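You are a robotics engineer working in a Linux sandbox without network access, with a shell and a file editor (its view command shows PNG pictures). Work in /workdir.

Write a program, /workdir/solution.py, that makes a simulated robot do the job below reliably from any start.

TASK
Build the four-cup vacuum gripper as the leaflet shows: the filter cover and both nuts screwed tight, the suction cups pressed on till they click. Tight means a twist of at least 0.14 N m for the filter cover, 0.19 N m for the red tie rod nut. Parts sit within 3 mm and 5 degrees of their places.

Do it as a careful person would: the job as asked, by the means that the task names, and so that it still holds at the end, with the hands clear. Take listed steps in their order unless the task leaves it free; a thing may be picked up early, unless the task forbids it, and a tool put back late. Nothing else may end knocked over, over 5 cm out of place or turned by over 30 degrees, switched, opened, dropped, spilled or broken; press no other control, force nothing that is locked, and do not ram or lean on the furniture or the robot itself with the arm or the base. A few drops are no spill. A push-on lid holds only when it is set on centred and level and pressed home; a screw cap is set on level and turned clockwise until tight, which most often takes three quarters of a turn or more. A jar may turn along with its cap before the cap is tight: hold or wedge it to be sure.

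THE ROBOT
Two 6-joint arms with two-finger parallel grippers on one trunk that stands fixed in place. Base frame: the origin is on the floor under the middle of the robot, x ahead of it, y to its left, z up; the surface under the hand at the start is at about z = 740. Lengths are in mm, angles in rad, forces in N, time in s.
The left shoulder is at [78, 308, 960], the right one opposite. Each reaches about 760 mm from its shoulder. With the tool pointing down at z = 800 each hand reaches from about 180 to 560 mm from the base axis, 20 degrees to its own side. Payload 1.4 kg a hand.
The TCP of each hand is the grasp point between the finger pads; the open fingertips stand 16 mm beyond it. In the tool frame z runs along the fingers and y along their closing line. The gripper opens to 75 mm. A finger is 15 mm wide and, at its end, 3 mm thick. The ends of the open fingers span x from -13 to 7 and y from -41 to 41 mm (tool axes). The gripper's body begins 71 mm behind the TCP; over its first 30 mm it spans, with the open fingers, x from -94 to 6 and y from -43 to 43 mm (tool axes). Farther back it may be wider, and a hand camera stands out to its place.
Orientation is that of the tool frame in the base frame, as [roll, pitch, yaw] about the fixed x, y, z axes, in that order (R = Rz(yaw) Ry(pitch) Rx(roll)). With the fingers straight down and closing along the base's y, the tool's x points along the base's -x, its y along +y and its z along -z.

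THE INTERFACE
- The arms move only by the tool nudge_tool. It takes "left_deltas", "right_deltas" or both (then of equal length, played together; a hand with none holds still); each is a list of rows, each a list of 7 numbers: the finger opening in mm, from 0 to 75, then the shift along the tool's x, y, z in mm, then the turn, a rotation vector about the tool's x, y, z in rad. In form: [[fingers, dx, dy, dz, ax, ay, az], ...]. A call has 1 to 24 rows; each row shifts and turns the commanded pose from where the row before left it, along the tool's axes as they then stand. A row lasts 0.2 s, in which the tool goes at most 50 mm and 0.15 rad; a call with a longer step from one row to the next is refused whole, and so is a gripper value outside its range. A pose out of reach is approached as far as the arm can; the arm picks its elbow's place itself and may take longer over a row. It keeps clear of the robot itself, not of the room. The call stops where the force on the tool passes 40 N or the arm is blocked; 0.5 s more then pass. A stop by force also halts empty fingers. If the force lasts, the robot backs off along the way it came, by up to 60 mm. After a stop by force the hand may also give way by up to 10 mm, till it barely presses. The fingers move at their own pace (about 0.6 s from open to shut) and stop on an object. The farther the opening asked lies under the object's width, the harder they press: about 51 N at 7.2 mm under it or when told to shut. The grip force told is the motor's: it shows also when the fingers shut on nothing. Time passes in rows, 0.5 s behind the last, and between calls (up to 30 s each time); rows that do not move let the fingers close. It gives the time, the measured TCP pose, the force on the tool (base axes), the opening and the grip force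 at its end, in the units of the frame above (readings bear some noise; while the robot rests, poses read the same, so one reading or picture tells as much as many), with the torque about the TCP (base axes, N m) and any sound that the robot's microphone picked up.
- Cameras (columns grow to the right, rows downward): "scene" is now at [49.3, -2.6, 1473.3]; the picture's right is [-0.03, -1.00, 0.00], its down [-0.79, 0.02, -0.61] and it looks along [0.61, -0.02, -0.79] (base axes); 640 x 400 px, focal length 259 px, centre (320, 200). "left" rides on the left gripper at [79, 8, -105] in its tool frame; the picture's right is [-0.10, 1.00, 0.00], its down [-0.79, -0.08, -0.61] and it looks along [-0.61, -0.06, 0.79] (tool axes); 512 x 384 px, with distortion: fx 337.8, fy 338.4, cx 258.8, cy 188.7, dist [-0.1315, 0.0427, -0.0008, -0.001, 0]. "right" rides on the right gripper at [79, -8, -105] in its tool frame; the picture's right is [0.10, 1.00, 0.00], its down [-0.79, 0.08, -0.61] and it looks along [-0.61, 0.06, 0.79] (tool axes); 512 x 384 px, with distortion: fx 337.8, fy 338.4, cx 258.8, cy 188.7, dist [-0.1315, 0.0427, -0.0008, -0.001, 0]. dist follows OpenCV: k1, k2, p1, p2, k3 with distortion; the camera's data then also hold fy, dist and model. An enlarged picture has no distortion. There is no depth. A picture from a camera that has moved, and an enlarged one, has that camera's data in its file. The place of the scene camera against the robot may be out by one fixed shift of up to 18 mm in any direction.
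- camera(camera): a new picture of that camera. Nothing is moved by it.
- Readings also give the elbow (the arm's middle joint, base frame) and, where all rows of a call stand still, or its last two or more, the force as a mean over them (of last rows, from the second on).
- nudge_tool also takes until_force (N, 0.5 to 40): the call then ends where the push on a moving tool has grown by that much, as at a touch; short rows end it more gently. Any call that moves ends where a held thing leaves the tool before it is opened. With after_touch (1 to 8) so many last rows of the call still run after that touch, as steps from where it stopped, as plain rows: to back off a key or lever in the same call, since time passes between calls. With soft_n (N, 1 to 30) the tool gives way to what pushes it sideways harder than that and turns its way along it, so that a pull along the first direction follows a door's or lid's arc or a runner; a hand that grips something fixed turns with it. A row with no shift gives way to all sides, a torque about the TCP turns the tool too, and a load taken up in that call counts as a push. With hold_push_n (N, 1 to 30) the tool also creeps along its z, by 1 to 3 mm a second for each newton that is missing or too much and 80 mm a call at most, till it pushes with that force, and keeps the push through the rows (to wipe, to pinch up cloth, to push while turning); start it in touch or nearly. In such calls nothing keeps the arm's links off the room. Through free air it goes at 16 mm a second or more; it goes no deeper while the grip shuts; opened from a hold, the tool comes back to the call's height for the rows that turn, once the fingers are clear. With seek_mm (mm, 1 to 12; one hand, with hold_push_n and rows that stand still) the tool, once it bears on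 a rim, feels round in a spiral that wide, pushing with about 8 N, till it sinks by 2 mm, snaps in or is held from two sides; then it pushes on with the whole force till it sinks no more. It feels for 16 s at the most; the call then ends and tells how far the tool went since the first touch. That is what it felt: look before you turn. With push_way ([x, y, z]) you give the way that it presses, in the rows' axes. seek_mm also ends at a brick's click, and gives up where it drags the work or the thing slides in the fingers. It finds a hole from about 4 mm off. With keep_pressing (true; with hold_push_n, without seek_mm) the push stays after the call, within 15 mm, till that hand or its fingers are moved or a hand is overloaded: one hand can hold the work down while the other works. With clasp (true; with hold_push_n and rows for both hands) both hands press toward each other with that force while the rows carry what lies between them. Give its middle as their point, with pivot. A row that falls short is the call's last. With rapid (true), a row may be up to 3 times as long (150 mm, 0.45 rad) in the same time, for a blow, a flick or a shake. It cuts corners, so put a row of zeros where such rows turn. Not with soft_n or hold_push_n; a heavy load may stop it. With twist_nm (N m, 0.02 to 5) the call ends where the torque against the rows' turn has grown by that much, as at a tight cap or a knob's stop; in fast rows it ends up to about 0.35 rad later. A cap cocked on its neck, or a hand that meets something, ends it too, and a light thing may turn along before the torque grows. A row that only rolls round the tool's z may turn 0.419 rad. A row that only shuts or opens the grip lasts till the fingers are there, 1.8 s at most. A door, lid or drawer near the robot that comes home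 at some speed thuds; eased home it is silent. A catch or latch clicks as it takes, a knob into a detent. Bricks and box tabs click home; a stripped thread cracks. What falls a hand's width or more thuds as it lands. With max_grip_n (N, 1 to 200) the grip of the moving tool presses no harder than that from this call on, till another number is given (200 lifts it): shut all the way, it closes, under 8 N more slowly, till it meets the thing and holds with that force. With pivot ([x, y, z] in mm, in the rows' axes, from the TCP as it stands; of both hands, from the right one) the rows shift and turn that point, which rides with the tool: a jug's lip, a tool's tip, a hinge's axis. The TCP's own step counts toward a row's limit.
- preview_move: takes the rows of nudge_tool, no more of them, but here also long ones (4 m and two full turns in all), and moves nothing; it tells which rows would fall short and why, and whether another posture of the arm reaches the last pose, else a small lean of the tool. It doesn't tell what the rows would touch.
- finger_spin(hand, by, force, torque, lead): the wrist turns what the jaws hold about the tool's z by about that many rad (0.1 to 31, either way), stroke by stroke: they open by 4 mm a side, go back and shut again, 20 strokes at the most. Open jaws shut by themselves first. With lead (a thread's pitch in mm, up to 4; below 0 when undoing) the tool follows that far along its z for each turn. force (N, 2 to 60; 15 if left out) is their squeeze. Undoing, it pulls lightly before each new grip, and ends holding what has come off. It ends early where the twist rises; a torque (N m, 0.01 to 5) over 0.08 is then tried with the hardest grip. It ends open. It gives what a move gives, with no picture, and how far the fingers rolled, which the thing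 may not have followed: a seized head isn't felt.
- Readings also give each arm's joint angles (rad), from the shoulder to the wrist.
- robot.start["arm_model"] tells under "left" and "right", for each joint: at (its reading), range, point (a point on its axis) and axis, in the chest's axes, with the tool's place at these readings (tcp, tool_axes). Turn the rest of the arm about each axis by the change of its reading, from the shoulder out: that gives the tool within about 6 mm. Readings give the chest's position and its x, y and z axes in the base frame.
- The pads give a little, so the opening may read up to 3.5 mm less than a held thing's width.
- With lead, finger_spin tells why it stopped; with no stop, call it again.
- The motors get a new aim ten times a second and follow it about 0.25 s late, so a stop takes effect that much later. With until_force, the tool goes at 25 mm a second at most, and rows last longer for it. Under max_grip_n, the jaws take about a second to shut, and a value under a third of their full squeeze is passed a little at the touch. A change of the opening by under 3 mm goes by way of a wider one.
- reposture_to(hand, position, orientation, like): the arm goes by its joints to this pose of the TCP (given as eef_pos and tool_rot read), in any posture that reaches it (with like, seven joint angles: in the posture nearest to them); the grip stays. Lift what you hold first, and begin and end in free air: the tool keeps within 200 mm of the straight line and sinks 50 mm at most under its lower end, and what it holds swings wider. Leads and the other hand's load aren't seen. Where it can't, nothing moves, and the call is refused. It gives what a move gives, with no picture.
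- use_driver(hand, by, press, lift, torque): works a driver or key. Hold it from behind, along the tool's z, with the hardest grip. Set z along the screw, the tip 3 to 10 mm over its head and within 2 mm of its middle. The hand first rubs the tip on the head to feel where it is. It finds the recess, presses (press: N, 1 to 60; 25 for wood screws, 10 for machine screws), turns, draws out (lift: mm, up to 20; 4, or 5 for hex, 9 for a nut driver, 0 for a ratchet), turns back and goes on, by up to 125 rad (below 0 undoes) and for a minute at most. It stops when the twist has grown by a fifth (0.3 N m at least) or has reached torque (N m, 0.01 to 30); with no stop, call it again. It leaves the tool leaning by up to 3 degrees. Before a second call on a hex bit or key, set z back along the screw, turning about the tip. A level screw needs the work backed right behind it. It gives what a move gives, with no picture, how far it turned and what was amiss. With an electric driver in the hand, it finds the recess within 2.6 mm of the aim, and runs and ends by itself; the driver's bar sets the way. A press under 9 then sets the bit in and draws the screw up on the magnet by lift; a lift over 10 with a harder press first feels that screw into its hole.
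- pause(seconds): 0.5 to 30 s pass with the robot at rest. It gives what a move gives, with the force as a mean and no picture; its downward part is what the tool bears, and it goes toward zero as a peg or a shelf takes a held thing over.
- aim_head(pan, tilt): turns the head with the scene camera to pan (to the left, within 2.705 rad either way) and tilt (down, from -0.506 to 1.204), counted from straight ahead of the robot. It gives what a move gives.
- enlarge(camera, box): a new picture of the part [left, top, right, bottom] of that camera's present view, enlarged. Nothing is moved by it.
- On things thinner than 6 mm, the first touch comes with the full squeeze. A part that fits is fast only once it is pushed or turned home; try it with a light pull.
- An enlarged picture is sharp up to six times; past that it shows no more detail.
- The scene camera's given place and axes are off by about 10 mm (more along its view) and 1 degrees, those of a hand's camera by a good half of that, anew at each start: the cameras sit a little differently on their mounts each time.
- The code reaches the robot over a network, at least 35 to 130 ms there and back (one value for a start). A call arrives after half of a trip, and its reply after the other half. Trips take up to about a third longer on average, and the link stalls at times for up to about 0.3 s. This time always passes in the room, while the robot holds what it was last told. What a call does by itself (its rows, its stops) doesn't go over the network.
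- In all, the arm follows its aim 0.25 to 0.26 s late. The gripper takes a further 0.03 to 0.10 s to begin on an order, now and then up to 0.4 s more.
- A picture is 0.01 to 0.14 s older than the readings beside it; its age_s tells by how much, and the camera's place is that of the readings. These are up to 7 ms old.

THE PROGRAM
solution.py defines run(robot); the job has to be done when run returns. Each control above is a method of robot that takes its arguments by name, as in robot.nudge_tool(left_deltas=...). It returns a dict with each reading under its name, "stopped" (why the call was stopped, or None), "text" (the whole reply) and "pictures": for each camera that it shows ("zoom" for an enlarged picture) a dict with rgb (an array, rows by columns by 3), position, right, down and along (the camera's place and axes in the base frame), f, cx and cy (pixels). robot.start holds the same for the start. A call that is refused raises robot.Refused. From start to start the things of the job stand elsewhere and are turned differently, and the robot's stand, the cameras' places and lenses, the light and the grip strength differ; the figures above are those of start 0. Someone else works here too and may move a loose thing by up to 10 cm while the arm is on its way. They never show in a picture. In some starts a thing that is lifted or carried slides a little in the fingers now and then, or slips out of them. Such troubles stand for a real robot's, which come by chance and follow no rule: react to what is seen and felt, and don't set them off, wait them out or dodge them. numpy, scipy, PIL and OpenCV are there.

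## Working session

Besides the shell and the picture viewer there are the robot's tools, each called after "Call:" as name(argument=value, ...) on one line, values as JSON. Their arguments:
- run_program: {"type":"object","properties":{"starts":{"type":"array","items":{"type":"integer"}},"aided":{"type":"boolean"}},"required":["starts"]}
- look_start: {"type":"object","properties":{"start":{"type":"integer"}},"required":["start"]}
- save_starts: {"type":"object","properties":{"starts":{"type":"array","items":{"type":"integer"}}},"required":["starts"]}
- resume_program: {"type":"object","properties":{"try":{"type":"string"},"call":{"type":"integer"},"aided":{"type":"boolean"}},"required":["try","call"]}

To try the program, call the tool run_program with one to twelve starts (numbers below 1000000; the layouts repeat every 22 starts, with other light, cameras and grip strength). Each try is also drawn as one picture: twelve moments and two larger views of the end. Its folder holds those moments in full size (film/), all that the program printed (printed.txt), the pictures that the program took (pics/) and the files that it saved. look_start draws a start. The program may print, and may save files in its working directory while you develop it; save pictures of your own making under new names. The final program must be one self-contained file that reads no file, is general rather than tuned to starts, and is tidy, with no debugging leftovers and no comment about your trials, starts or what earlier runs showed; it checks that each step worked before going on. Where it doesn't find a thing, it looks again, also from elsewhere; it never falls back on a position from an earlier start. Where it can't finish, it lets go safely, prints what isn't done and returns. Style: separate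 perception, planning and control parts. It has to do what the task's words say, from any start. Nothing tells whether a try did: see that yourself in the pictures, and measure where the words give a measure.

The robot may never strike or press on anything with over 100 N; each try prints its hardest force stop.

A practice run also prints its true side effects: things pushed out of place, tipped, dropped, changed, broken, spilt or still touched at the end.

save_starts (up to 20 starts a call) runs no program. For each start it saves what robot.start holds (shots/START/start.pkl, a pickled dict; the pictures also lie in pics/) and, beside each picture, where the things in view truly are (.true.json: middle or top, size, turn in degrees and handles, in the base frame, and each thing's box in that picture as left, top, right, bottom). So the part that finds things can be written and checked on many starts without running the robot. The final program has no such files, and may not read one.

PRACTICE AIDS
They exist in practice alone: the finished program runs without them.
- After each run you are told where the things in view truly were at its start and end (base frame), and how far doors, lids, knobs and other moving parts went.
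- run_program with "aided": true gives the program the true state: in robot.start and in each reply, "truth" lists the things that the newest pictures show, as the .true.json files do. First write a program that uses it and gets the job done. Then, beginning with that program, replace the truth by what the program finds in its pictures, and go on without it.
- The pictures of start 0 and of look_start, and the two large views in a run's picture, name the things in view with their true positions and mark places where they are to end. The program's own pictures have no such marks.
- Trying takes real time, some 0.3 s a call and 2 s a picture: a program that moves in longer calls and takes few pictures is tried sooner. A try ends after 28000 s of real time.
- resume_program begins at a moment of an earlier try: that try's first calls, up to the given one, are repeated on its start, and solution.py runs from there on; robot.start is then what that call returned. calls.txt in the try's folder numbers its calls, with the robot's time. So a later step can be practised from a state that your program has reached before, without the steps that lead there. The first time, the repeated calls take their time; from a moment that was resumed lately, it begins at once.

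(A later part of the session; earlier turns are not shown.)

```bash
cd /workdir && cat src/e_find.py
```

```text
# ======================================================================================
# Perception: finding things by their colours and outlines
# ======================================================================================

# Colours are log(red / green) and log(blue / green), counted from the colour of the table.
GROUND_COLOUR = {NOTHING: (0, 0), GREEN: (-0.085, -0.085), BEIGE: (0.125, -0.07)}
GREY_COLOUR = vec(0.075, 0.085)
HUES = {BRASS: (0.28, -0.96), RED: (1, 0.03), TEAL: (-1, 0.08), BLUE: (-0.7, 0.7)}
GREYS = (METAL, MIRROR, WIRE, WHITE)
EDGE_WORTH = 3.0
BORDER = 50
UPRIGHT_BONUS = 1.15
GRAZING = 0.35


def ramp(value, low, high):
    return np.clip((value - low) / (high - low), 0, 1)


def pixel_grid(low, high):
    return np.stack(np.meshgrid(np.arange(low[0], high[0]), np.arange(low[1], high[1])), axis=-1).astype(float)


def window(image, low, high):
    """A rectangle cut from an image, filled with zeros where it lies outside."""
    cut = np.zeros((high[1] - low[1], high[0] - low[0]), np.float32)
    (u0, v0), (u1, v1) = np.maximum(low, 0), np.minimum(high, image.shape[::-1])
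    if u1 > u0 and v1 > v0:
        cut[v0 - low[1]:v1 - low[1], u0 - low[0]:u1 - low[0]] = image[v0:v1, u0:u1]
    return cut


def chroma(rgb):
    level = np.log(rgb + 6)
    return level[..., ::2] - level[..., 1:2]


def silhouette(view, bodies):
    """The materials that some bodies show in a view, and the first and last pixel of their box."""
    corners = view.project(np.concatenate([pose(shape.box_corners) for shape, pose in bodies]))
    low = np.clip(np.floor(corners.min(0)) - 1, -BORDER, view.size + BORDER - 2).astype(int)
    high = np.clip(np.ceil(corners.max(0)) + 2, low + 2, view.size + BORDER).astype(int)
    rays = view.rays(pixel_grid(low, high))
    return cast_all(bodies, view.pose.p, rays.reshape(-1, 3))[1].reshape(rays.shape[:2]), low, high


class Evidence:
    """For each material, how much each pixel of a view speaks for a yet unknown thing made of it.
    It is reckoned on a picture with so many times fewer pixels each way as `factor` says."""

    def __init__(self, view, factor, known=(), table=None):
        self.fine, self.view, self.maps = view, view.reduced(factor), {}
        self.known = np.zeros(self.view.rgb.shape[:2], int)
        self.open = self.view.rgb.max(-1) > 0
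        if table:
            self.open &= table.holds(self.view.on_level(pixel_grid((0, 0), self.view.size.astype(int)), TABLE_Z), 1)
        for body in known:
            self.paint(body)
        self.hidden = np.zeros(self.open.shape, bool)
        for body in self.view.occluders():
            self.hidden |= self.shown(body) > 0
        self.open &= ~self.hidden
        ground = np.zeros(self.known.shape + (2,), np.float32)
        for material, colour in GROUND_COLOUR.items():
            ground[self.known == material] = colour
        colour, bright = chroma(self.view.rgb), np.log(self.view.rgb[..., 1] + 6)
        bare = self.open & ~self.view.glare & (self.known <= BEIGE) & (np.linalg.norm(colour - ground, axis=-1) < 0.05)
        if bare.sum() > 200:
            colour -= np.median((colour - ground)[bare], axis=0)
        self.bright = bright - (np.median(bright[bare]) if bare.sum() > 200 else np.percentile(bright, 75))
        self.likeness = self.likenesses(colour, ground, self.roughness(factor))
        self.edges = self.edge_field(colour) * ~self.hidden[..., None]

    def roughness(self, factor):
        """How much a surface is striped at the scale of a spring's coils."""
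        grey = np.log(self.fine.reduced(max(1, factor // 2)).rgb[..., 1] + 6)
        ripple = np.clip(600 * np.abs(grey - cv2.GaussianBlur(grey, (0, 0), 1.3)), 0, 255).astype(np.uint8)
        ripple = cv2.resize(cv2.medianBlur(ripple, 11), self.known.shape[::-1], interpolation=cv2.INTER_AREA)
        return ramp(ripple / 600, 0.04, 0.11)

    def likenesses(self, colour, ground, rough):
        strength = np.linalg.norm(colour, axis=-1) + 1e-6
        like = {m: ramp(strength, 0.2, 0.45) * ramp(colour @ hue / strength, 0.8, 0.92) for m, hue in HUES.items()}
        toward, pale = GREY_COLOUR - ground, strength < 0.25
        grey = ((colour - ground) * toward).sum(-1) / (toward ** 2).sum(-1) * pale * ramp(colour[..., 1], -0.07, -0.03)
        grey = np.where(self.view.glare, 0.4, grey)
        like[BLACK] = ramp(-self.bright, 0.7, 1.1) * (strength < 0.3)
        like[METAL] = like[WHITE] = like[PAPER] = ramp(grey, 0.15, 0.55) * (1 - like[BLACK]) * (1 - 0.6 * rough)
        like[MIRROR] = ramp(grey, 0.12, 0.45) * ~self.view.glare
        like[WIRE] = pale * np.maximum(rough * ramp(cv2.blur(grey, (3, 3)), -0.15, 0.15), 0.25 * like[MIRROR])
        for material in (GREEN, BEIGE):
            like[material] = ramp(np.linalg.norm(colour - GROUND_COLOUR[material], axis=-1), 0.07, 0.04)
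        like[BEIGE] = np.maximum(like[BEIGE], 0.5 * self.view.glare)
        return like

    def edge_field(self, colour):
        """Edge strength times the cosine and the sine of twice the direction across the edge."""
        layers = np.dstack([self.bright, 1.5 * np.clip(colour, -0.3, 0.3)]).astype(np.float32)
        gx, gy = cv2.Sobel(layers, -1, 1, 0) / 4, cv2.Sobel(layers, -1, 0, 1) / 4
        field = np.dstack([(gx * gx - gy * gy).sum(-1), 2 * (gx * gy).sum(-1)])
        return field / (np.linalg.norm(field, axis=-1, keepdims=True) + 0.12 ** 2)

    def shown(self, body):
        material, low, _ = silhouette(self.view, [body])
        return window(material, -low, self.view.size.astype(int) - low).astype(int)

    def paint(self, body):
        """Enters a body as known."""
        material = self.shown(body)
        self.known = np.where((material > BEIGE) | (self.known == NOTHING), material, self.known)
        self.open &= material != PAPER
        self.maps = {}

    def near(self, materials):
        return cv2.dilate(np.isin(self.known, materials).astype(np.uint8), np.ones((3, 3))) > 0

    def of(self, material):
        if material not in self.maps:
            taken = self.near(range(METAL, PAPER + 1))
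            if material in ('cos', 'sin'):
                worth = self.edges[..., int(material == 'sin')] * np.where(taken, 0.3, 1.0)
            else:
                like = self.likeness[material] * ~self.near(GREYS + (HOLE, BLACK) if material in GREYS else [material])
                doubt = {MIRROR: 0.05, WHITE: 0.6, PAPER: 0.3}.get(material, 1.0)
                worth = (like - (1 - like) * np.where(taken, 0.15, 1.0) * doubt) * self.open
            self.maps[material] = worth.astype(np.float32)
        return self.maps[material]

    def blobs(self, materials, least):
        """The middle pixels of the patches of `least` mm2 or more that nothing known explains, largest first."""
        mask = np.any([self.of(material) > 0.2 for material in materials], axis=0).astype(np.uint8)
        _, _, stats, middles = cv2.connectedComponentsWithStats(cv2.morphologyEx(mask, cv2.MORPH_CLOSE, np.ones((3, 3))))
        found = [(stat[cv2.CC_STAT_AREA] / self.view.scale(self.view.on_level(middle, TABLE_Z + 20)) ** 2, tuple(middle))
                 for stat, middle in zip(stats[1:], middles[1:]) if stat[cv2.CC_STAT_AREA] > 3]
        return [vec(*middle) for area, middle in sorted(found, reverse=True) if area > least]

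    def peaks(self, materials):
        """The pixels around which most speaks for a small thing that nothing known explains, best first."""
        like = cv2.GaussianBlur(np.max([self.of(material) for material in materials], axis=0).clip(0), (0, 0), 4)
        v, u = np.nonzero((like == cv2.dilate(like, np.ones((15, 15)))) & (like > 0.12))
        return [vec(u[k], v[k]) for k in np.argsort(-like[v, u])]

    def slide(self, bodies, steps, scale, others=()):
        """Slides the image of some bodies by up to so many pixels: the best worth (mm2), its share of
        the greatest possible worth, and the shift that has it."""
        material, low, high = silhouette(self.view, bodies)
        layers = {m: (material == m).astype(np.float32) for m in np.unique(material) if m not in (NOTHING, HOLE)}
        outline = Outline(self.view, bodies, others, 1.5, 2 - BORDER)
        if not layers or not len(outline):
            return 0.0, 0.0, np.zeros(2)
        shown = window(~self.hidden, low, high)
        greatest = sum((layer * shown).sum() for layer in layers.values()) + len(outline) * 1.5 * EDGE_WORTH * scale
        u, v = np.clip(np.round(outline.pixels).astype(int) - low, 0, high - low - 1).T
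        nx, ny = outline.normals.T
        for name, value in (('cos', nx * nx - ny * ny), ('sin', 2 * nx * ny)):
            layers[name] = np.zeros(material.shape, np.float32)
            np.add.at(layers[name], (v, u), value * 1.5 * EDGE_WORTH * scale)
        worth = sum(cv2.matchTemplate(window(self.of(m), low - steps, high + steps), layer, cv2.TM_CCORR)
                    for m, layer in layers.items())
        _, best, _, where = cv2.minMaxLoc(worth)
        return best / scale ** 2, best / greatest, vec(*where) - steps

    def match(self, shape, pose, reach):
        """As slide, for one body that moves on its level by up to `reach` mm; gives its pose last. Seen
        from nearly that level, it moves only sideways."""
        view, middle = self.view, pose(shape.middle)
        worth, share, shift = self.slide([(shape, pose)], math.ceil(reach * view.scale(middle)), view.scale(middle))
        pixel, sight = view.project(middle) + shift, middle - view.pose.p
        if unit(sight)[2] > -GRAZING:
            return worth, share, pose.shifted((norm(sight) * view.rays(pixel) - sight) * (1, 1, 0))
        return worth, share, centred_on(view, pixel, shape, pose)


class Thing:
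    """A thing of some kind at a pose in the base frame."""

    def __init__(self, kind, pose, shape=None):
        self.kind, self.pose, self.shape = kind, pose, shape or kind.shape

    def at(self, pose):
        return Thing(self.kind, pose, self.shape)

    @property
    def body(self):
        return self.shape, self.pose

    @property
    def middle(self):
        return self.pose(self.shape.middle)

    @property
    def top(self):
        return self.pose(self.shape.extremes)[:, 2].max()

    @property
    def lying(self):
        return abs(self.pose.axis[2]) < 0.7

    @property
    def inverted(self):
        return self.pose.axis[2] <= -0.7


def bodies_of(things):
    return [thing.body for thing in things]


def resting_prior(thing, height_error):
    """How far a thing that rests on something may be from a first guess of its pose. The coils of a spring tell no height."""
    if thing.kind is SPRING:
        height_error = 0.15
    if not thing.kind.round:
        return pose_prior((8, 8, height_error), (0.01 * height_error, 0.006 * height_error, 0.1), rot_z(thing.pose.yaw))
    if thing.lying:
        return pose_prior((5, 5, height_error + 0.5), (0.02, 0.08, 0.25), rot_z(azimuth(thing.pose.axis)))
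    return pose_prior((5, 5, height_error), (0.01, 0.01, 0.1))


def ground_level(spots, boards, margin=0.0):
    on_board = [np.all(np.abs(board.pose.inv()(spots)[..., :2]) < BOARD_SIZE / 2 - margin, axis=-1) for board in boards]
    return TABLE_Z + BOARD_TOP * np.any(on_board, axis=0)


def box_surface(low, high, spacing):
    axes = [np.linspace(a, b, math.ceil((b - a) / spacing) + 1) for a, b in zip(low, high)]
    points = np.array(list(itertools.product(*axes)))
    return points[np.any((points == low) | (points == high), axis=1)]


@functools.lru_cache(maxsize=None)
def footprint(kind):
    """Points under a thing that stands upright, in its own frame."""
    low, high = kind.shape.box_corners[[0, -1]]
    points = box_surface(low, (*high[:2], low[2]), 4)
    return points[np.isfinite(kind.shape.cast(1e4 * UP, (points * 0.98 - 1e4 * UP) / 1e4)[0])]


def laid_down(bar, boards, margin):
    """A bar as it comes to rest at its place: on a board, on the table, or slanting from one to the other."""
    flat = Pose(rot_z(bar.pose.yaw), bar.pose.p)
    ground = flat(footprint(bar.kind))
    ground[:, 2] = ground_level(ground, boards, margin)
    planes = ConvexHull(np.r_[ground, [flat.p - 100 * UP]]).equations
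    planes = planes[planes[:, 2] > 0.95]
    rises = -(planes[:, :3] @ flat.p + planes[:, 3]) / planes[:, 2]
    return bar.at(Pose(turn_onto(UP, planes[rises.argmin(), :3]) @ flat.R, flat.p + rises.min() * UP))


def resting_poses(kind, spot):
    poses = [kind.upright(spot)] + ([] if kind.reversible else [kind.inverted(spot)])
    return poses + [kind.lying(spot, k * math.pi / 8) for k in range(8 if kind.reversible else 16)]


def centred_on(view, pixel, shape, pose):
    middle = pose(shape.middle)
    return pose.shifted(view.on_level(pixel, middle[2]) - middle)


class Sighting:
    """A guess at a thing after it has been fitted to a view, and how well it explains that view."""

    def __init__(self, thing, evidence, others, height_error, reaches=(4, 3, 2, 2)):
        view = evidence.fine
        self.fit = fit_edges([view], [thing.body], others, reaches, resting_prior(thing, height_error))
        self.thing = thing.at(self.fit.motion * thing.pose)
        worth, self.share, _ = evidence.match(*self.thing.body, 0)
        length = self.fit.count * OUTLINE_STEP / view.scale(thing.middle)
        self.worth = worth + 2 * EDGE_WORTH * length * (self.fit.support - 0.45)
        self.worth *= 1.0 if self.thing.lying or self.thing.inverted else UPRIGHT_BONUS


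def grounded(view, thing, boards):
    """A round part moved along the line of sight onto the table or a board; onto both where the edge of that is near."""
    pixel, foot = view.project(thing.middle), thing.pose(thing.shape.extremes)[:, 2].min()
    level = min(GROUNDS, key=lambda ground: abs(ground - foot))
    for ground in GROUNDS:
        moved = thing.at(centred_on(view, pixel, thing.shape, thing.pose.shifted((ground - level) * UP)))
        if ground in [ground_level(moved.middle, boards, margin) for margin in (-8, 8)]:
            yield moved


def explain_blob(evidence, pixel, kinds, known, boards, height_error):
    """The best sighting of a round part, of any of the kinds and in any resting pose, near a pixel."""
    level = ground_level(evidence.view.on_level(pixel, TABLE_Z + 20), boards)
    sightings = []
    for kind in kinds:
        tries = [evidence.match(kind.shape, centred_on(evidence.view, pixel, kind.shape, pose), 22)
                 for pose in resting_poses(kind, level * UP)]
        tries = sorted(tries[:2], key=lambda t: -t[0]) + sorted(tries[2:], key=lambda t: -t[0])[:2]
        sightings += [Sighting(thing, evidence, known, height_error) for worth, _, pose in tries if worth >= 0.6 * max(t[0] for t in tries)
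                      for thing in grounded(evidence.view, Thing(kind, pose), boards)]
    return max(sightings, key=lambda s: s.worth, default=None)


def find_round_parts(evidence, kinds, known, boards, height_error):
    """Explains the coloured and the grey patches of a view one by one; the sightings, best first."""
    found, known = [], list(known)
    for materials in ((TEAL,), (RED,), (BRASS,), GREYS):
        suspects = [kind for kind in kinds if kind.material in materials]
        tried = []
        while suspects and len(tried) < 24:
            fresh = [pixel for pixel in evidence.blobs(materials, 50) + evidence.peaks(materials) if all(norm(pixel - t) > 4 for t in tried)]
            if not fresh:
                break
            tried.append(fresh[0])
            best = explain_blob(evidence, fresh[0], suspects, known, boards, height_error)
            if best and best.share > 0.22 and best.worth > 300:
                found.append(best)
                known.append(best.thing.body)
                evidence.paint(best.thing.body)
    return sorted(found, key=lambda s: -s.worth)


def best_match(evidence, thing, guesses, reach):
    """The best matching pose of a large thing within so many mm of any of the guesses, or None."""
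    pose = max([(0.0, 0.0, None)] + [evidence.match(thing.shape, guess, reach) for guess in guesses], key=lambda t: t[0])[2]
    if pose is None:
        return None
    tries = [evidence.match(thing.shape, Pose(rot_z(turn * RAD) @ pose.R, pose.p), 12) for turn in (-3, -1.5, 0, 1.5, 3)]
    return thing.at(max(tries, key=lambda t: t[0])[2])


def find_large(evidence, thing, yaws, seeds=2):
    """A board, a bar or the flange, sought at the largest patches of its material and where it was last."""
    guesses = [centred_on(evidence.view, pixel, thing.shape, Pose(rot_z(yaw), thing.pose.p))
               for pixel in evidence.blobs([thing.kind.material], 300)[:seeds] for yaw in yaws]
    return best_match(evidence, thing, guesses + [thing.pose] * bool(thing.pose.p[0]), 70)


def sight_bar(evidence, guess, others, boards, height_error):
    """The sighting of a bar from a rough guess at its pose. One at the very edge of a board may lie on it or beside it."""
    bar = Sighting(guess, evidence, others, 6, (16, 12, 8, 6, 4, 3)).thing
    for _ in range(2):
        seen = evidence.view.project(bar.middle)
        guesses = [bar.at(centred_on(evidence.view, seen, *laid_down(bar, boards, margin).body)) for margin in (5.0, 0.0)]
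        sighting = max((Sighting(guess, evidence, others, height_error) for guess in guesses),
                       key=lambda s: s.fit.support - 0.3 * angle_between(s.thing.pose.axis, UP))
        bar = sighting.thing
    return sighting


def refined(view, thing, others=()):
    """A large thing that stands flat on the table, fitted to a view."""
    prior = pose_prior((20, 20, 0.1), (1e-3, 1e-3, 0.1))
    return thing.at(fit_edges([view], [thing.body], others, (12, 8, 6, 4, 3, 2, 2), prior, thing.pose.p).motion * thing.pose)


def level_camera(view, things, doubted):
    """Lifts and tilts the camera of a view, and shifts some things that lie flat on the table, till their edges agree: the
    share of those that do, the camera's pose and the things. The edges of the doubted one steer the camera only at last."""
    view, things, pivot = copy.copy(view), list(things), np.mean([thing.pose.p for thing in things], axis=0)
    prior = np.diag(np.r_[40, 0.05, 0.05, [40, 40, 0.2] * len(things)] ** -2)
    so_far = np.zeros(len(prior))
    for reach in (16, 16, 12, 12, 8, 8, 6, 6, 4, 3, 2, 2):
        outline = Outline(view, bodies_of(things))
        owner = outline.owner[:, None]
        jacobian = np.hstack([-edge_jacobian(view, outline, pivot)[:, 2:5] * ((owner != doubted) | (reach < 4))] + [
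            edge_jacobian(view, outline, thing.pose.p)[:, (0, 1, 5)] * (owner == k) for k, thing in enumerate(things)])
        step, _, support = solve_edges([(jacobian, *find_edges(view, outline, reach))], reach, prior, so_far)
        so_far += step
        view.pose = view.pose.turned_about(rot((step[1], step[2], 0)), pivot).shifted(step[0] * UP)
        things = [thing.at(thing.pose.nudged(vec(x, y, 0, 0, 0, turn))) for thing, (x, y, turn) in zip(things, step[3:].reshape(-1, 3))]
    return support, view.pose, things


def straight_border(points):
    """Slope and offset of the line x = slope * y + offset that most of the (x, y) points lie on."""
    ends = points[np.linspace(0, len(points) - 1, 14).astype(int)]
    lines = [np.polyfit((a[1], b[1]), (a[0], b[0]), 1) for a, b in itertools.combinations(ends, 2) if abs(a[1] - b[1]) > 40]
    close = max((np.abs(np.polyval(line, points[:, 1]) - points[:, 0]) < 4 for line in lines), key=np.sum)
    return np.polyfit(points[close, 1], points[close, 0], 1)


class Table:
    """The table top: a frame in the middle of its front edge with x pointing across it, and its half length."""

    DEPTH = 560.0

    def __init__(self, view, ahead):
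        """`ahead` is a frame whose x points roughly across the table."""
        x, y = np.meshgrid(np.arange(150.0, 900, 2), np.arange(-1000.0, 1000, 2), indexing='ij')
        ground = np.dstack([x, y, np.full(x.shape, TABLE_Z)])
        pixels = view.project(ahead(ground))
        rgb = view.sample(cv2.GaussianBlur(view.rgb, (0, 0), 1.5), pixels)
        seen = view.holds(pixels, 4) & (rgb[..., 1] > 0)
        lit = rgb[..., 1] > 0.45 * np.median(rgb[seen][:, 1])
        colour = chroma(rgb)
        top = seen & lit & ((colour.sum(-1) < 0.07) & (np.abs(colour).max(-1) < 0.16))
        _, labels, stats, _ = cv2.connectedComponentsWithStats(
            cv2.morphologyEx(top.astype(np.uint8), cv2.MORPH_OPEN, np.ones((5, 5))))
        top = labels == 1 + stats[1:, cv2.CC_STAT_AREA].argmax()
        columns = np.flatnonzero(top.any(0) & (np.abs(y[0]) < 520))
        slope, offset = straight_border(ground[top.argmax(0)[columns], columns][:, :2])
        frame = Pose(rot_z(-math.atan(slope)), (offset, 0, TABLE_Z))
        right, left = np.percentile(frame.inv()(ground[top])[:, 1], (0.15, 99.85))
        self.frame, self.half = ahead * frame * Pose(None, (0, (left + right) / 2, 0)), (left - right) / 2

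    def grid(self, spacing):
        return self.frame(list(itertools.product(np.arange(40, self.DEPTH, spacing), np.arange(-self.half, self.half, spacing), [0])))

    def holds(self, points, margin=0.0):
        local = self.frame.inv()(points)
        return (local[..., 0] > margin) & (local[..., 0] < self.DEPTH) & (np.abs(local[..., 1]) < self.half - margin)
```

```bash
cd /workdir && cat src/d_view.py; cat exp/hooks.py
```

```text
# ======================================================================================
# Perception: pictures, and fitting solid models to their edges
# ======================================================================================

OUTLINE_STEP = 4.0


class View:
    """An undistorted picture, the pose of its camera and whatever else hides things in it."""

    def __init__(self, picture, pose, balance=(1, 1, 1), screens=()):
        self.picture, self.balance = picture, balance
        self.rgb = np.asarray(picture['rgb'], np.float32) * np.asarray(balance, np.float32)
        self.glare = picture.get('glare', np.max(picture['rgb'], axis=-1) > 252)
        self.f = float(picture['f'])
        self.centre = vec(picture['cx'] - 0.5, picture['cy'] - 0.5)
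        self.size = vec(self.rgb.shape[1], self.rgb.shape[0])
        self.pose = pose
        self.screens = list(screens)
        self.smooth = cv2.GaussianBlur(self.rgb, (0, 0), 0.7)

    def reduced(self, factor):
        """The same view with so many times fewer pixels each way."""
        if factor == 1:
            return self
        width, height = (self.size // factor).astype(int)

        def shrink(image):
            image = np.asarray(image, np.float32)[:height * factor, :width * factor]
            return cv2.resize(image, (width, height), interpolation=cv2.INTER_AREA)

        picture = {key: self.picture[key] / factor for key in ('f', 'cx', 'cy')}
        picture.update(rgb=shrink(self.picture['rgb']), glare=shrink(self.glare) > 0.6)
        return View(picture, self.pose, self.balance, self.screens)

    def project(self, points):
        local = (np.asarray(points, float) - self.pose.p) @ self.pose.R
        return local[..., :2] / np.maximum(local[..., 2:], 1.0) * self.f + self.centre

    def rays(self, pixels):
        flat = (np.asarray(pixels, float) - self.centre) / self.f
        rays = np.concatenate([flat, np.ones(flat.shape[:-1] + (1,))], axis=-1) @ self.pose.R.T
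        return rays / np.linalg.norm(rays, axis=-1, keepdims=True)

    def on_level(self, pixels, z):
        rays = self.rays(pixels)
        return self.pose.p + rays * ((z - self.pose.p[2]) / np.minimum(rays[..., 2:], -0.02))

    def scale(self, point):
        """Pixels per mm at a point."""
        return self.f / max(float((point - self.pose.p) @ self.pose.axis), 30.0)

    def holds(self, pixels, margin=0.0):
        return np.all((pixels >= margin) & (pixels <= self.size - 1 - margin), axis=-1)

    def sample(self, image, pixels):
        pixels = pixels.astype(np.float32)
        return cv2.remap(image, pixels[..., 0], pixels[..., 1], cv2.INTER_LINEAR, borderMode=cv2.BORDER_REPLICATE)

    def occluders(self):
        """The screens are fixed to the camera; here they are in the base frame."""
        return [(shape, self.pose * pose) for shape, pose in self.screens]


def stitch(pictures):
    """One picture from overlapping enlargements of a camera at rest, with their brightness evened out."""
    first = pictures[0]
    corners = np.round([(first['cx'] - p['cx'], first['cy'] - p['cy']) for p in pictures]).astype(int)
    low = corners.min(0)
    height, width = first['rgb'].shape[:2]
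    size = corners.max(0) - low + (width, height)
    canvas, glare = np.zeros((size[1], size[0], 3), np.float32), np.zeros(size[::-1], bool)
    for picture, (u, v) in zip(pictures, corners - low):
        tile, place = picture['rgb'].astype(np.float32), np.s_[v:v + height, u:u + width]
        shared = (canvas[place][..., 1] > 30) & (tile[..., 1] > 30) & (tile.max(-1) < 250) & ~glare[place]
        glare[place] = tile.max(-1) > 252
        if shared.sum() > 500:
            tile *= np.median(canvas[place][shared][:, 1] / tile[shared][:, 1])
        canvas[place] = tile
    return dict(rgb=canvas, glare=glare, f=first['f'], cx=first['cx'] - low[0], cy=first['cy'] - low[1])


def merge(first, second, limbs):
    """One picture from two that differ in where an arm stands, given as a line of pixels in each:
    every pixel comes from the picture in which the arm is farther from it."""
    blank = np.ones(first['glare'].shape, np.uint8)
    gaps = [cv2.distanceTransform(cv2.polylines(blank.copy(), [limb.astype(np.int32)], False, 0), cv2.DIST_L2, 3) for limb in limbs]
    gain, later = np.median((first['rgb'][..., 1] + 1) / (second['rgb'][..., 1] + 1)), gaps[1] > gaps[0]
    return dict(first, rgb=np.where(later[..., None], gain * second['rgb'], first['rgb']), glare=np.where(later, second['glare'], first['glare']))


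def table_balance(view, ground):
    """The gains that make the table grey, from points most of which lie bare on it."""
    pixels = view.project(ground)
    u, v = pixels[view.holds(pixels, 2)].astype(int).T
    rgb = view.smooth[v, u] / view.balance
    usable = ~view.glare[v, u] & (rgb[:, 1] > 0.6 * np.percentile(rgb[:, 1], 75))
    ratios = np.log((rgb[usable] + 1) / (rgb[usable, 1:2] + 1))
    crowd = (np.linalg.norm(ratios[:, None] - ratios[None, ::5], axis=-1) < 0.025).sum(1)
    return np.exp(-np.median(ratios[np.linalg.norm(ratios - ratios[crowd.argmax()], axis=1) < 0.04], axis=0))


class Outline:
    """Samples of the edges of some bodies that are visible in a view."""

    def __init__(self, view, bodies, others=(), step=OUTLINE_STEP, margin=3):
        eye = view.pose.p
        points, tangents, owner, index = [], [], [], []
        for k, (shape, pose) in enumerate(bodies):
            spacing = 2.0 ** (round(2 * math.log2(step / view.scale(pose(shape.middle)))) / 2)
            p, t = shape.edges(pose.R.T @ (eye - pose.p), spacing)
            points.append(pose(p))
            tangents.append(t @ pose.R.T)
            owner.append(np.full(len(p), k))
            index.append(np.arange(len(p)))
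        points, tangents, owner, index = (np.concatenate(a) for a in (points, tangents, owner, index))
        pixels = view.project(points)
        along = view.project(points + 0.1 * tangents) - pixels
        length = np.linalg.norm(along, axis=1)
        depth = (points - eye) @ view.pose.axis
        keep = np.flatnonzero(view.holds(pixels, margin) & (depth > 30) & (length * depth > 0.025 * view.f))
        points, pixels, owner, index = points[keep], pixels[keep], owner[keep], index[keep]
        normals = along[keep][:, ::-1] * (1, -1) / length[keep, None]
        distance = np.linalg.norm(points - eye, axis=1)
        reach = np.clip(0.25 * view.f / distance, 0.6, 1.5)[:, None]
        everything = list(bodies) + list(others)
        sides = [cast_all(everything, eye, view.rays(pixels + s * reach * normals)) for s in (-1, 1)]
        slack = 0.8 + 2.5 * reach[:, 0] * distance / view.f
        seen = np.maximum(sides[0][0], sides[1][0]) > distance - slack
        for s in (-1, 1):
            hidden = cast_all(view.occluders(), eye, view.rays(pixels + s * 2.5 * normals))[0]
            seen &= hidden > distance
        self.points, self.pixels, self.normals = points[seen], pixels[seen], normals[seen]
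        self.owner, self.index = owner[seen], index[seen]
        self.sides = np.c_[sides[0][1], sides[1][1]][seen]

    def __len__(self):
        return len(self.points)


def edge_contrast(before, after):
    """How much two colours differ, with changes of hue counted more than changes of brightness."""
    change = (after - before) / ((after + before).mean(-1, keepdims=True) / 2 + 20)
    grey = change.mean(-1, keepdims=True)
    hue = after / (after.mean(-1, keepdims=True) + 20) - before / (before.mean(-1, keepdims=True) + 20)
    hue -= hue.mean(-1, keepdims=True)
    return np.sqrt(grey[..., 0] ** 2 + 1.5 * (hue ** 2).sum(-1))


def find_edges(view, outline, reach):
    """For each sample the offset along its normal to the likeliest edge, and that edge's weight."""
    steps = np.arange(-math.ceil(reach) - 3, math.ceil(reach) + 3.1, 0.5)
    pixels = outline.pixels[:, None] + steps[None, :, None] * outline.normals[:, None]
    sideways = 1.3 * outline.normals[:, None, ::-1] * (1, -1)
    colours = sum(view.sample(view.smooth, pixels + s * sideways) for s in (-1, 0, 1)) / 3
    slope = np.linalg.norm(colours[:, 4:] - colours[:, :-4], axis=2)[:, 1:-1]
    contrast = edge_contrast(colours[:, :-6], colours[:, 6:])
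    steps = steps[3:-3]
    strength = contrast / (contrast + 0.12)
    peak = (slope[:, 1:-1] >= slope[:, :-2]) & (slope[:, 1:-1] > slope[:, 2:])
    score = peak * (strength * np.exp(-0.5 * (steps / (0.7 * reach)) ** 2))[:, 1:-1]
    best = score.argmax(1) + 1
    row = np.arange(len(best))
    a, b, c = slope[row, best - 1], slope[row, best], slope[row, best + 1]
    offset = steps[best] + 0.5 * np.clip(0.5 * (a - c) / np.minimum(a - 2 * b + c, -1e-6), -0.5, 0.5)
    weight = np.clip((strength[row, best] - 0.2) / 0.4, 0, 1) * (score.max(1) > 0)
    return offset, weight


def edge_jacobian(view, outline, pivot):
    """How the samples move along their normals as the bodies shift, and turn about the pivot."""
    local = (outline.points - view.pose.p) @ view.pose.R
    n = outline.normals
    gradient = np.c_[n, -(n * local[:, :2]).sum(1) / local[:, 2]] * (view.f / local[:, 2:]) @ view.pose.R.T
    return np.c_[gradient, np.cross(outline.points - pivot, gradient)]


class Fit:
    """The result of a fit: the motion that was found, how sure it is and how well the edges agree."""

    def __init__(self, motion, information, support, count):
        self.motion, self.information, self.support, self.count = motion, information, support, count


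def pose_prior(shift, turn, axes=np.eye(3)):
    """The information matrix for standard deviations along and about the given axes."""
    prior = np.zeros((6, 6))
    prior[:3, :3] = axes @ np.diag(np.ones(3) / np.square(shift)) @ axes.T
    prior[3:, 3:] = axes @ np.diag(np.ones(3) / np.square(turn)) @ axes.T
    return prior


def solve_edges(rows, reach, prior, so_far):
    """One robust step toward the edges found, from (Jacobian, offset, weight) of each view: the step,
    its information and the share of the edges that agree with it."""
    J, offset, weight = (np.concatenate(a) for a in zip(*rows))
    step = np.zeros(len(prior))
    for width in (0.6 * reach, 0.4 * reach, 0.3 * reach):
        w = weight / (1 + ((offset - J @ step) / width) ** 2) ** 2 / (0.5 * reach) ** 2 * min(1.0, 150 / len(J))
        information = (J * w[:, None]).T @ J
        step = np.linalg.solve(information + prior, J.T @ (w * offset) - prior @ so_far)
    return step, information, float(np.mean(weight * np.exp(-0.5 * (offset - J @ step) ** 2)))


def fit_edges(views, bodies, others=(), reaches=(6, 4, 3, 2, 2), prior=None, pivot=None):
    """Moves the bodies as one till their edges lie on those of the views. prior is the information
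    matrix of the motion (shift, and turn about the pivot) around no motion at all."""
    pivot = bodies[0][1](bodies[0][0].middle) if pivot is None else pivot
    prior = pose_prior(30, 0.3) if prior is None else prior
    start = now = Pose(None, pivot)
    information, support, rows = np.zeros((6, 6)), 0.0, []
    for reach in reaches:
        motion, factor = now * start.inv(), 2 ** max(0, math.ceil(math.log2(reach / 8)))
        moved = [(shape, motion * pose) for shape, pose in bodies]
        outlines = [(view, Outline(view, moved, others)) for view in (view.reduced(factor) for view in views)]
        rows = [(edge_jacobian(view, outline, now.p), *find_edges(view, outline, reach / factor))
                for view, outline in outlines if len(outline)]
        if not rows:
            return Fit(motion, information, 0.0, 0)
        step, information, support = solve_edges(rows, reach / factor, prior, start.twist_to(now))
        now = now.nudged(step)
    return Fit(now * start.inv(), information, support, sum(len(row[1]) for row in rows))


# ---------------- development hooks ----------------
import pickle, time, base64, zlib
np.set_printoptions(precision=2, suppress=True, linewidth=200)
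_LOG = open('log.txt', 'a')
CALLS = [0]
NOW = [0.0]
TRUTH = []
def say(*a):
    print(f'[{CALLS[0]} {NOW[0]:.0f}s]', *a, file=_LOG, flush=True)
_call = Rig.call
LIMIT = [3600]
def _logged(self, name, **k):
    if NOW[0] > LIMIT[0]:
        LIMIT[0] += 150; say('TIME LIMIT'); raise Impasse
    try:
        r = _call(self, name, **k)
    except Setback as e:
        CALLS[0] += 1; say('REFUSED', name, e); raise
    CALLS[0] += 1; NOW[0] = r.get('time_s', NOW[0])
    for t in r.get('truth', []) if name in ('enlarge', 'camera') else []: TRUTH.append((CALLS[0], t))
    if name not in ('enlarge', 'camera'):
        opts = {a: b for a, b in k.items() if 'deltas' not in a}
        h = 'left' if 'left_deltas' in k or k.get('hand') == 'left' else 'right'
        lines = [l for l in r['text'].split('\n') if l and 'joints allow' not in l and not l.startswith(('left_', 'right_', 'time_s', 'chest', 'head pan'))]
        if h + '_eef_pos' in r:
            print(f'[{CALLS[0]} {NOW[0]:.1f}]', name[:5], h[0], len(k.get(h + '_deltas', [])), opts or '', 'p', r[h + '_eef_pos'], 'F', r.get(h + '_mean force', r[h + '_wrist_force']), 'T', r[h + '_ft_torque'],
                  'w', r[h + '_grip_width'], r[h + '_finger_force'], lines or '', file=open('moves.txt', 'a'))
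    return r
Rig.call = _logged
KINDS = {k.name: k for k in BOARDS + [LEAFLET, FLANGE, CARRIER, KEEPER] + list(ROUND_KINDS)}
def _p(p): return (p.R, p.p)
def _t(t): return t and (t.kind.name, _p(t.pose))
def _T(t): return t and Thing(KINDS[t[0]], Pose(*t[1]))
def state_of(job):
    w = job.world
    return dict(calls=CALLS[0], site=w.site and _p(w.site), close=[t in w.seen_close for t in w.loose], table=(_p(w.table.frame), w.table.half), scene=_p(w.scene_pose), things=[_t(t) for t in w.boards + [w.leaflet, w.assembly] + w.loose], filled=[SLOTS.index(s) for s in w.filled], over=list(w.filled.values()),
                arms={h: dict(values=a.model.values, sightings=[(q, _p(s), W) for q, s, W in a.model.sightings], seat=(_p(a.model.seat_seen), a.model.seat_weight),
                              push=a.push, hold=a.hold and (_t(a.hold.thing), a.hold.hand, (a.hold.channel[1], 0, 0, 0.0, a.hold.place), _p(a.hold.pose), a.hold.opening, a.hold.cost), balance=a.balance, opening=a.opening, load=_t(a.load), lens={k: v for k, v in a.lens.items() if k != 'rgb'}) for h, a in job.arms.items()})
def restore_world(w, d):
    w.table = Table.__new__(Table); w.table.frame, w.table.half = Pose(*d['table'][0]), d['table'][1]; w.scene_pose = Pose(*d['scene'])
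    T = [_T(t) for t in d['things']]; w.boards, w.leaflet, w.assembly, w.loose = T[:2], T[2], T[3], T[4:]
    w.site = d.get('site') and Pose(*d['site']); w.seen_close = [t for t, c in zip(w.loose, d.get('close', [])) if c]
    for k, h in zip(d['filled'], d.get('over', [0.0] * 20)): w.fill(SLOTS[k], h)
    return w
def restore_model(m, a):
    m.adopt(a['values']); m.sightings = [(q, Pose(*s), W) for q, s, W in a['sightings']]; m.seat_seen, m.seat_weight = Pose(*a['seat'][0]), a['seat'][1]
    return m
def resumed(cls, robot, blob):
    d = pickle.loads(zlib.decompress(base64.b64decode(blob)))
    if 'left_eef_pos' not in robot.start:
        robot.start = robot.pause(seconds=0.5); d['calls'] += 1
    robot.start = dict(robot.start, pictures={h: d['arms'][h]['lens'] for h in SIDE})
    job = cls(robot); restore_world(job.world, d); CALLS[0] = d['calls']; job.to_do = SLOTS[len(job.world.filled):]
    for h, a in d['arms'].items():
        arm = job.arms[h]; restore_model(arm.model, a); arm.balance, arm.opening, arm.load = a['balance'], a['opening'], _T(a['load']); arm.push = a.get('push', 0.0); h = a.get('hold'); arm.hold = h and Grip(_T(h[0]), h[1], Hold(*h[2]), Pose(*h[3]), h[4], h[5], 0.0)
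    return job
def checkpoint(job, label):
    pickle.dump(state_of(job), open(f'state_{CALLS[0]:04d}.pkl', 'wb')); say('CHECKPOINT', label)
def shot(job, arm, view, bodies, others, label):
    im = (255 * np.clip(view.rgb / np.percentile(view.rgb, 99.5), 0, 1) ** .8).astype(np.uint8); im = cv2.resize(im, None, fx=2, fy=2, interpolation=cv2.INTER_CUBIC)
    if bodies:
        for p in (Outline(view, bodies, others, 3).pixels + .5) * 2 - .5: im[int(round(p[1])), int(round(p[0]))] = (255, 0, 255)
    cv2.imwrite(f'v{CALLS[0]:04d}_{label}.jpg', im[..., ::-1], [1, 88])
    pickle.dump(dict(state=state_of(job), hand=arm.hand, q=arm.q, width=arm.width, picture=view.picture, pose=_p(view.pose)), open(f'v{CALLS[0]:04d}_{label}.pkl', 'wb'))
def tw(a, b):
    t = a.twist_to(b); return f'{t[:3].round(2)} {(t[3:] / RAD).round(1)}'
def truth(*names):
    return [(t['name'][-7:], t['centre'], t['yaw'], t['tilt'], t['foot_top_z']) for c, t in TRUTH if c == CALLS[0] and any(n in t['name'] for n in names)]
def desc(g): return f"{g.hand[0]}{g.channel[1] or ''} dir{round(azimuth(-g.pose.R[:,0])/RAD)} lean{round(slant_of(g.pose.R.T@UP)/RAD)} sl{round(g.slant/RAD)} op{g.opening:.0f}"
def first_line(job): return job.rig.reading['text'].split('time_s')[0].strip().replace('\n', ' | ')[:230]
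def versus(thing):
    key = {'carrier bar': 'carrier', 'keeper bar': 'keeper', 'filter element': 'element'}.get(thing.kind.name, thing.kind.name.split()[-1])
    m = thing.pose(thing.kind.shape.middle)
    c = [t for k, t in TRUTH if k == CALLS[0] and key in t['name'] and (key != 'cup' or 'suction' in t['name'])]
    if not c: return ''
    t = min(c, key=lambda t: norm(vec(*t['centre']) - m))
    return f"TRUE{(vec(*t['centre']) - m).round(1)} tilt{t['tilt']} yaw{t['yaw']}"
def overview(job, view):
    im = (255 * np.clip(view.rgb / np.percentile(view.rgb, 99.5), 0, 1) ** .8).astype(np.uint8)
    for p in Outline(view, job.world.bodies(), (), 3).pixels: im[int(round(p[1])), int(round(p[0]))] = (255, 0, 255)
    cv2.imwrite(f'v{CALLS[0]:04d}_scan.jpg', im[..., ::-1], [1, 88])
    pic = dict(view.picture, rgb=view.picture['rgb'].astype(np.float16))
    pickle.dump(dict(state=state_of(job), picture=pic), open(f'v{CALLS[0]:04d}_scan.pkl', 'wb'))
    w = job.world; say('SURVEY missing', [(k.name, w.missing(k)) for k in ROUND_KINDS + (CARRIER, KEEPER) if w.missing(k)], versus(w.assembly))
```

```bash
cd /workdir && cat src/f_calibrate.py; for d in runs/0[23]*_start*; do echo -n "$d "; grep -m1 SURVEY $d/log.txt | sed 's/.*TRUE//' ; done | awk '{k=$1; sub(/.*start/,"",k); if(!(k in s)){s[k]=1; print}}' | cut -c1-70
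```

```text
# ======================================================================================
# Perception: where the hands and their cameras truly are
# ======================================================================================

class ArmModel:
    """Takes the joint readings of an arm to the true poses of its tool and its camera. It learns the
    joints' zero errors, their sag under weight, the place of the arm and the seat of the camera."""

    ZEROS, PLACE, SAG, SEAT = slice(0, 6), slice(6, 12), slice(12, 16), slice(16, 22)
    USUAL = np.r_[np.zeros(12), 0.0, 0.0, 0.09, 0.13, np.zeros(6)]
    SPREAD = np.r_[0.02, 0.03, 0.03, 0.05, 0.04, 0.05, [22] * 3, [0.02] * 3, 0.02, 0.02, 0.04, 0.04, [4] * 3, [0.008] * 3]
    ROUGHNESS = vec(0.6, 0.6, 0.6, 0.003, 0.003, 0.003)
    GAZE = Pose(None, (0, 0, 230))

    def __init__(self, hand):
        self.hand = hand
        self.forget()

    def forget(self):
        self.sightings, self.seat_seen, self.seat_weight = [], nominal_mount(self.hand), np.zeros((6, 6))
        self.adopt(self.USUAL)

    def adopt(self, values):
        self.values = values
        self.place = Pose(None, shoulder(self.hand)).nudged(values[self.PLACE]) * Pose(None, -shoulder(self.hand))
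        self.mount = nominal_mount(self.hand).nudged(values[self.SEAT])

    def bend(self, q):
        """How far the joints truly stand from their readings."""
        frames = arm_frames(self.hand, q)
        weight_at = frames[-1]((-40, 0, -90))
        axes = [frames[1].R[:, 1]] * 3 + [SIDE[self.hand] * frames[4].R[:, 0]]
        levers = [axis[1] * (weight_at - frame.p)[0] - axis[0] * (weight_at - frame.p)[1]
                  for axis, frame in zip(axes, frames[1:5])]
        return self.values[self.ZEROS] + np.r_[0, self.values[self.SAG] * levers / 1000, 0]

    def tool(self, q):
        return self.place * tool_pose(self.hand, q + self.bend(q))

    def camera(self, q):
        return self.tool(q) * self.mount

    def joints(self, pose):
        """The readings at which the tool has this pose; NaN if there are none."""
        local = self.place.inv() * pose
        true = joints_for(self.hand, local.R, local.p)
        return true - self.bend(true - self.bend(true))

    def rough_tools(self, q):
        """As tool, for a stack of readings along a way: the rotations and the positions."""
        R, p = tool_poses(self.hand, q + np.linspace(self.bend(q[0]), self.bend(q[-1]), len(q)))
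        return self.place.R @ R, self.place(p)

    def rough_joints(self, R, p):
        """As joints, for a stack of poses and without the sag."""
        back = self.place.inv()
        return joints_for(self.hand, back.R @ R, back(p)) - self.values[self.ZEROS]

    def learn_seat(self, mount, information):
        self.seat_seen, self.seat_weight = mount, np.linalg.cholesky(information + 1e-9 * np.eye(6)).T
        self.refit()

    def learn(self, q, camera, information):
        """Enters a camera pose that was measured at these readings, with its information about the gaze point."""
        spread = np.linalg.inv(information + 1e-6 * np.eye(6)) + np.diag(self.ROUGHNESS ** 2)
        self.sightings.append((q, camera * self.GAZE, np.linalg.cholesky(np.linalg.inv(spread)).T))
        self.refit()

    def misfits(self):
        return [weight @ (self.camera(q) * self.GAZE).twist_to(seen) for q, seen, weight in self.sightings]

    def refit(self):
        def residuals(x):
            self.adopt(self.USUAL + x * self.SPREAD)
            softened = [m / (1 + m @ m / 25) ** 0.25 for m in self.misfits()]
            return np.concatenate([x, self.seat_weight @ self.mount.twist_to(self.seat_seen)] + softened)

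        residuals(least_squares(residuals, (self.values - self.USUAL) / self.SPREAD, method='lm', ftol=1e-4).x)


def camera_shifted(view, shift):
    """The pose of a camera that has been turned so that its picture moves by so many pixels."""
    return Pose(turn_onto(view.rays(view.centre + shift), view.rays(view.centre)) @ view.pose.R, view.pose.p)


def locate_camera(view, landmarks, others, lost):
    """The fit that puts the camera of a view right among known bodies. If it is lost, it first
    slides and turns their image over the picture."""
    if lost:
        evidence, start, tries = Evidence(view, 4), view.pose, []
        for roll in np.arange(-6, 6.1, 1.5) * RAD:
            evidence.view.pose = start * Pose(rot_z(roll))
            worth, _, shift = evidence.slide(landmarks, 20, 0.3)
            tries.append((worth, camera_shifted(evidence.view, shift)))
        view.pose = max(tries, key=lambda t: t[0])[1]
    for reaches in ((16, 12, 10, 8, 6, 5) if lost else (8, 6, 4), (4, 3, 2, 2)):
        gaze = view.pose * ArmModel.GAZE
        fit = fit_edges([view], landmarks, others, reaches, pose_prior(12, 0.05), gaze.p)
        view.pose = fit.motion.inv() * view.pose
    return fit


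def locate_fingers(shots, mount):
    """The seat of a hand's camera from (picture, opening) pairs in which the fingers stand out against
    the table: its pose in the tool frame, the information about it, and the share of edges that agree."""
    views = [(View(picture, mount), [(finger_shape(opening), Pose())]) for picture, opening in shots]
    evidence = Evidence(views[0][0], 1)
    shift = evidence.slide(views[0][1], 40, 20.0)[2]
    seat = mount.shifted(140 * (evidence.view.rays(evidence.view.centre) - evidence.view.rays(evidence.view.centre + shift)))
    prior = pose_prior(4, 0.008)
    for reach in (10, 8, 6, 4, 3, 2, 2, 2):
        rows = []
        for view, fingers in views:
            view.pose = seat
            outline = Outline(view, fingers)
            rows.append((-edge_jacobian(view, outline, seat.p), *find_edges(view, outline, reach)))
        step, information, support = solve_edges(rows, reach, prior, mount.twist_to(seat))
        seat = seat.nudged(step)
    return seat, information, support
runs/020_start5 runs/021_start0 [9.3 4.8 0. ] tilt0 yaw-165.0
runs/021_start10 [-11.2  15.9   0. ] tilt0 yaw-137.0
runs/021_start11 [-5.6  6.2  0. ] tilt0 yaw56.0
runs/021_start12 [ 3.5 12.   0. ] tilt0 yaw-49.0
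runs/021_start17 [  7.2 -16.3   0. ] tilt0 yaw-150.0
runs/021_start18 [-18.8  -6.    0. ] tilt0 yaw-134.0
runs/021_start19 [ -4.8 -18.3   0. ] tilt0 yaw-82.0
runs/021_start2 [-6.3 14.9  0. ] tilt0 yaw-92.0
runs/021_start3 [17.3  5.6  0. ] tilt0 yaw-90.0
runs/021_start6 [-1.6  4.6  0. ] tilt0 yaw-88.0
runs/021_start7 [18.5 -9.9  0. ] tilt0 yaw13.0
runs/022_start0 [9.4 4.7 0. ] tilt0 yaw-165.0
runs/025_start23 [  4.4 -13.3   0. ] tilt0 yaw-95.0
runs/025_start24 [-7.3  2.6  0. ] tilt0 yaw-92.0
runs/025_start25 [-19.4 -22.8   0. ] tilt0 yaw-90.0
runs/025_start26 [-8.5 11.2  0. ] tilt0 yaw96.0
runs/025_start30 [4.6 1.9 0. ] tilt0 yaw-101.0
runs/025_start31 [-0.1  6.2  0. ] tilt0 yaw20.0
runs/025_start35 [ 0.1 -0.2  0. ] tilt0 yaw-91.0
runs/025_start36 [-12.6   9.2   0. ] tilt0 yaw87.0
runs/025_start37 [-1.7 25.   0. ] tilt0 yaw-150.0
runs/025_start38 [ 11.6 -10.6   0. ] tilt0 yaw90.0
runs/025_start41 [-7.2  5.2  0. ] tilt0 yaw-82.0
runs/026_start20 [ 19.8 -10.    0. ] tilt0 yaw-46.0
runs/026_start21 runs/026_start27 [ -6.8 -29.7   0. ] tilt0 yaw-89.0
runs/026_start28 [  5.4 -13.    0. ] tilt0 yaw-88.0
runs/026_start29 [ 21.4 -19.8   0. ] tilt0 yaw13.0
runs/026_start32 [ 4.7 -3.2  0. ] tilt0 yaw-137.0
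runs/026_start33 [-0.9  7.3  0. ] tilt0 yaw56.0
runs/026_start34 [22.6 -1.   0. ] tilt0 yaw-49.0
runs/026_start39 [ 11.  -11.7   0. ] tilt0 yaw-150.0
runs/026_start40 [20.   1.1  0. ] tilt0 yaw-134.0
runs/026_start47 [-13.5  -2.2   0. ] tilt0 yaw-90.0
runs/026_start53 [-2.4 -6.1  0. ] tilt0 yaw20.0
runs/030_start65 [40 26s] SURVEY missing [] 
runs/031_start109 [26 25s] SURVEY missing [] 
runs/031_start42 [-3.7 11.1  0. ] tilt0 yaw-46.0
runs/031_start45 [ 0.5 -8.8  0. ] tilt0 yaw-95.0
runs/031_start46 [-14.9  -2.    0. ] tilt0 yaw-92.0
runs/031_start48 [-9.4 -2.2  0. ] tilt0 yaw96.0
runs/031_start57 [11.1  8.6  0. ] tilt0 yaw-91.0
runs/031_start58 [-9.3  4.9  0. ] tilt0 yaw87.0
runs/031_start59 [-7.9 -8.9  0. ] tilt0 yaw-150.0
runs/031_start60 [-45.6   9.1   0. ] tilt0 yaw90.0
runs/031_start62 [ 12.  -11.2   0. ] tilt0 yaw-134.0
runs/031_start75 [-11.1  19.9   0. ] tilt0 yaw20.0
runs/031_start87 [26 25s] SURVEY missing [] grep: runs/027_start21/log.txt: No such file or directory
```

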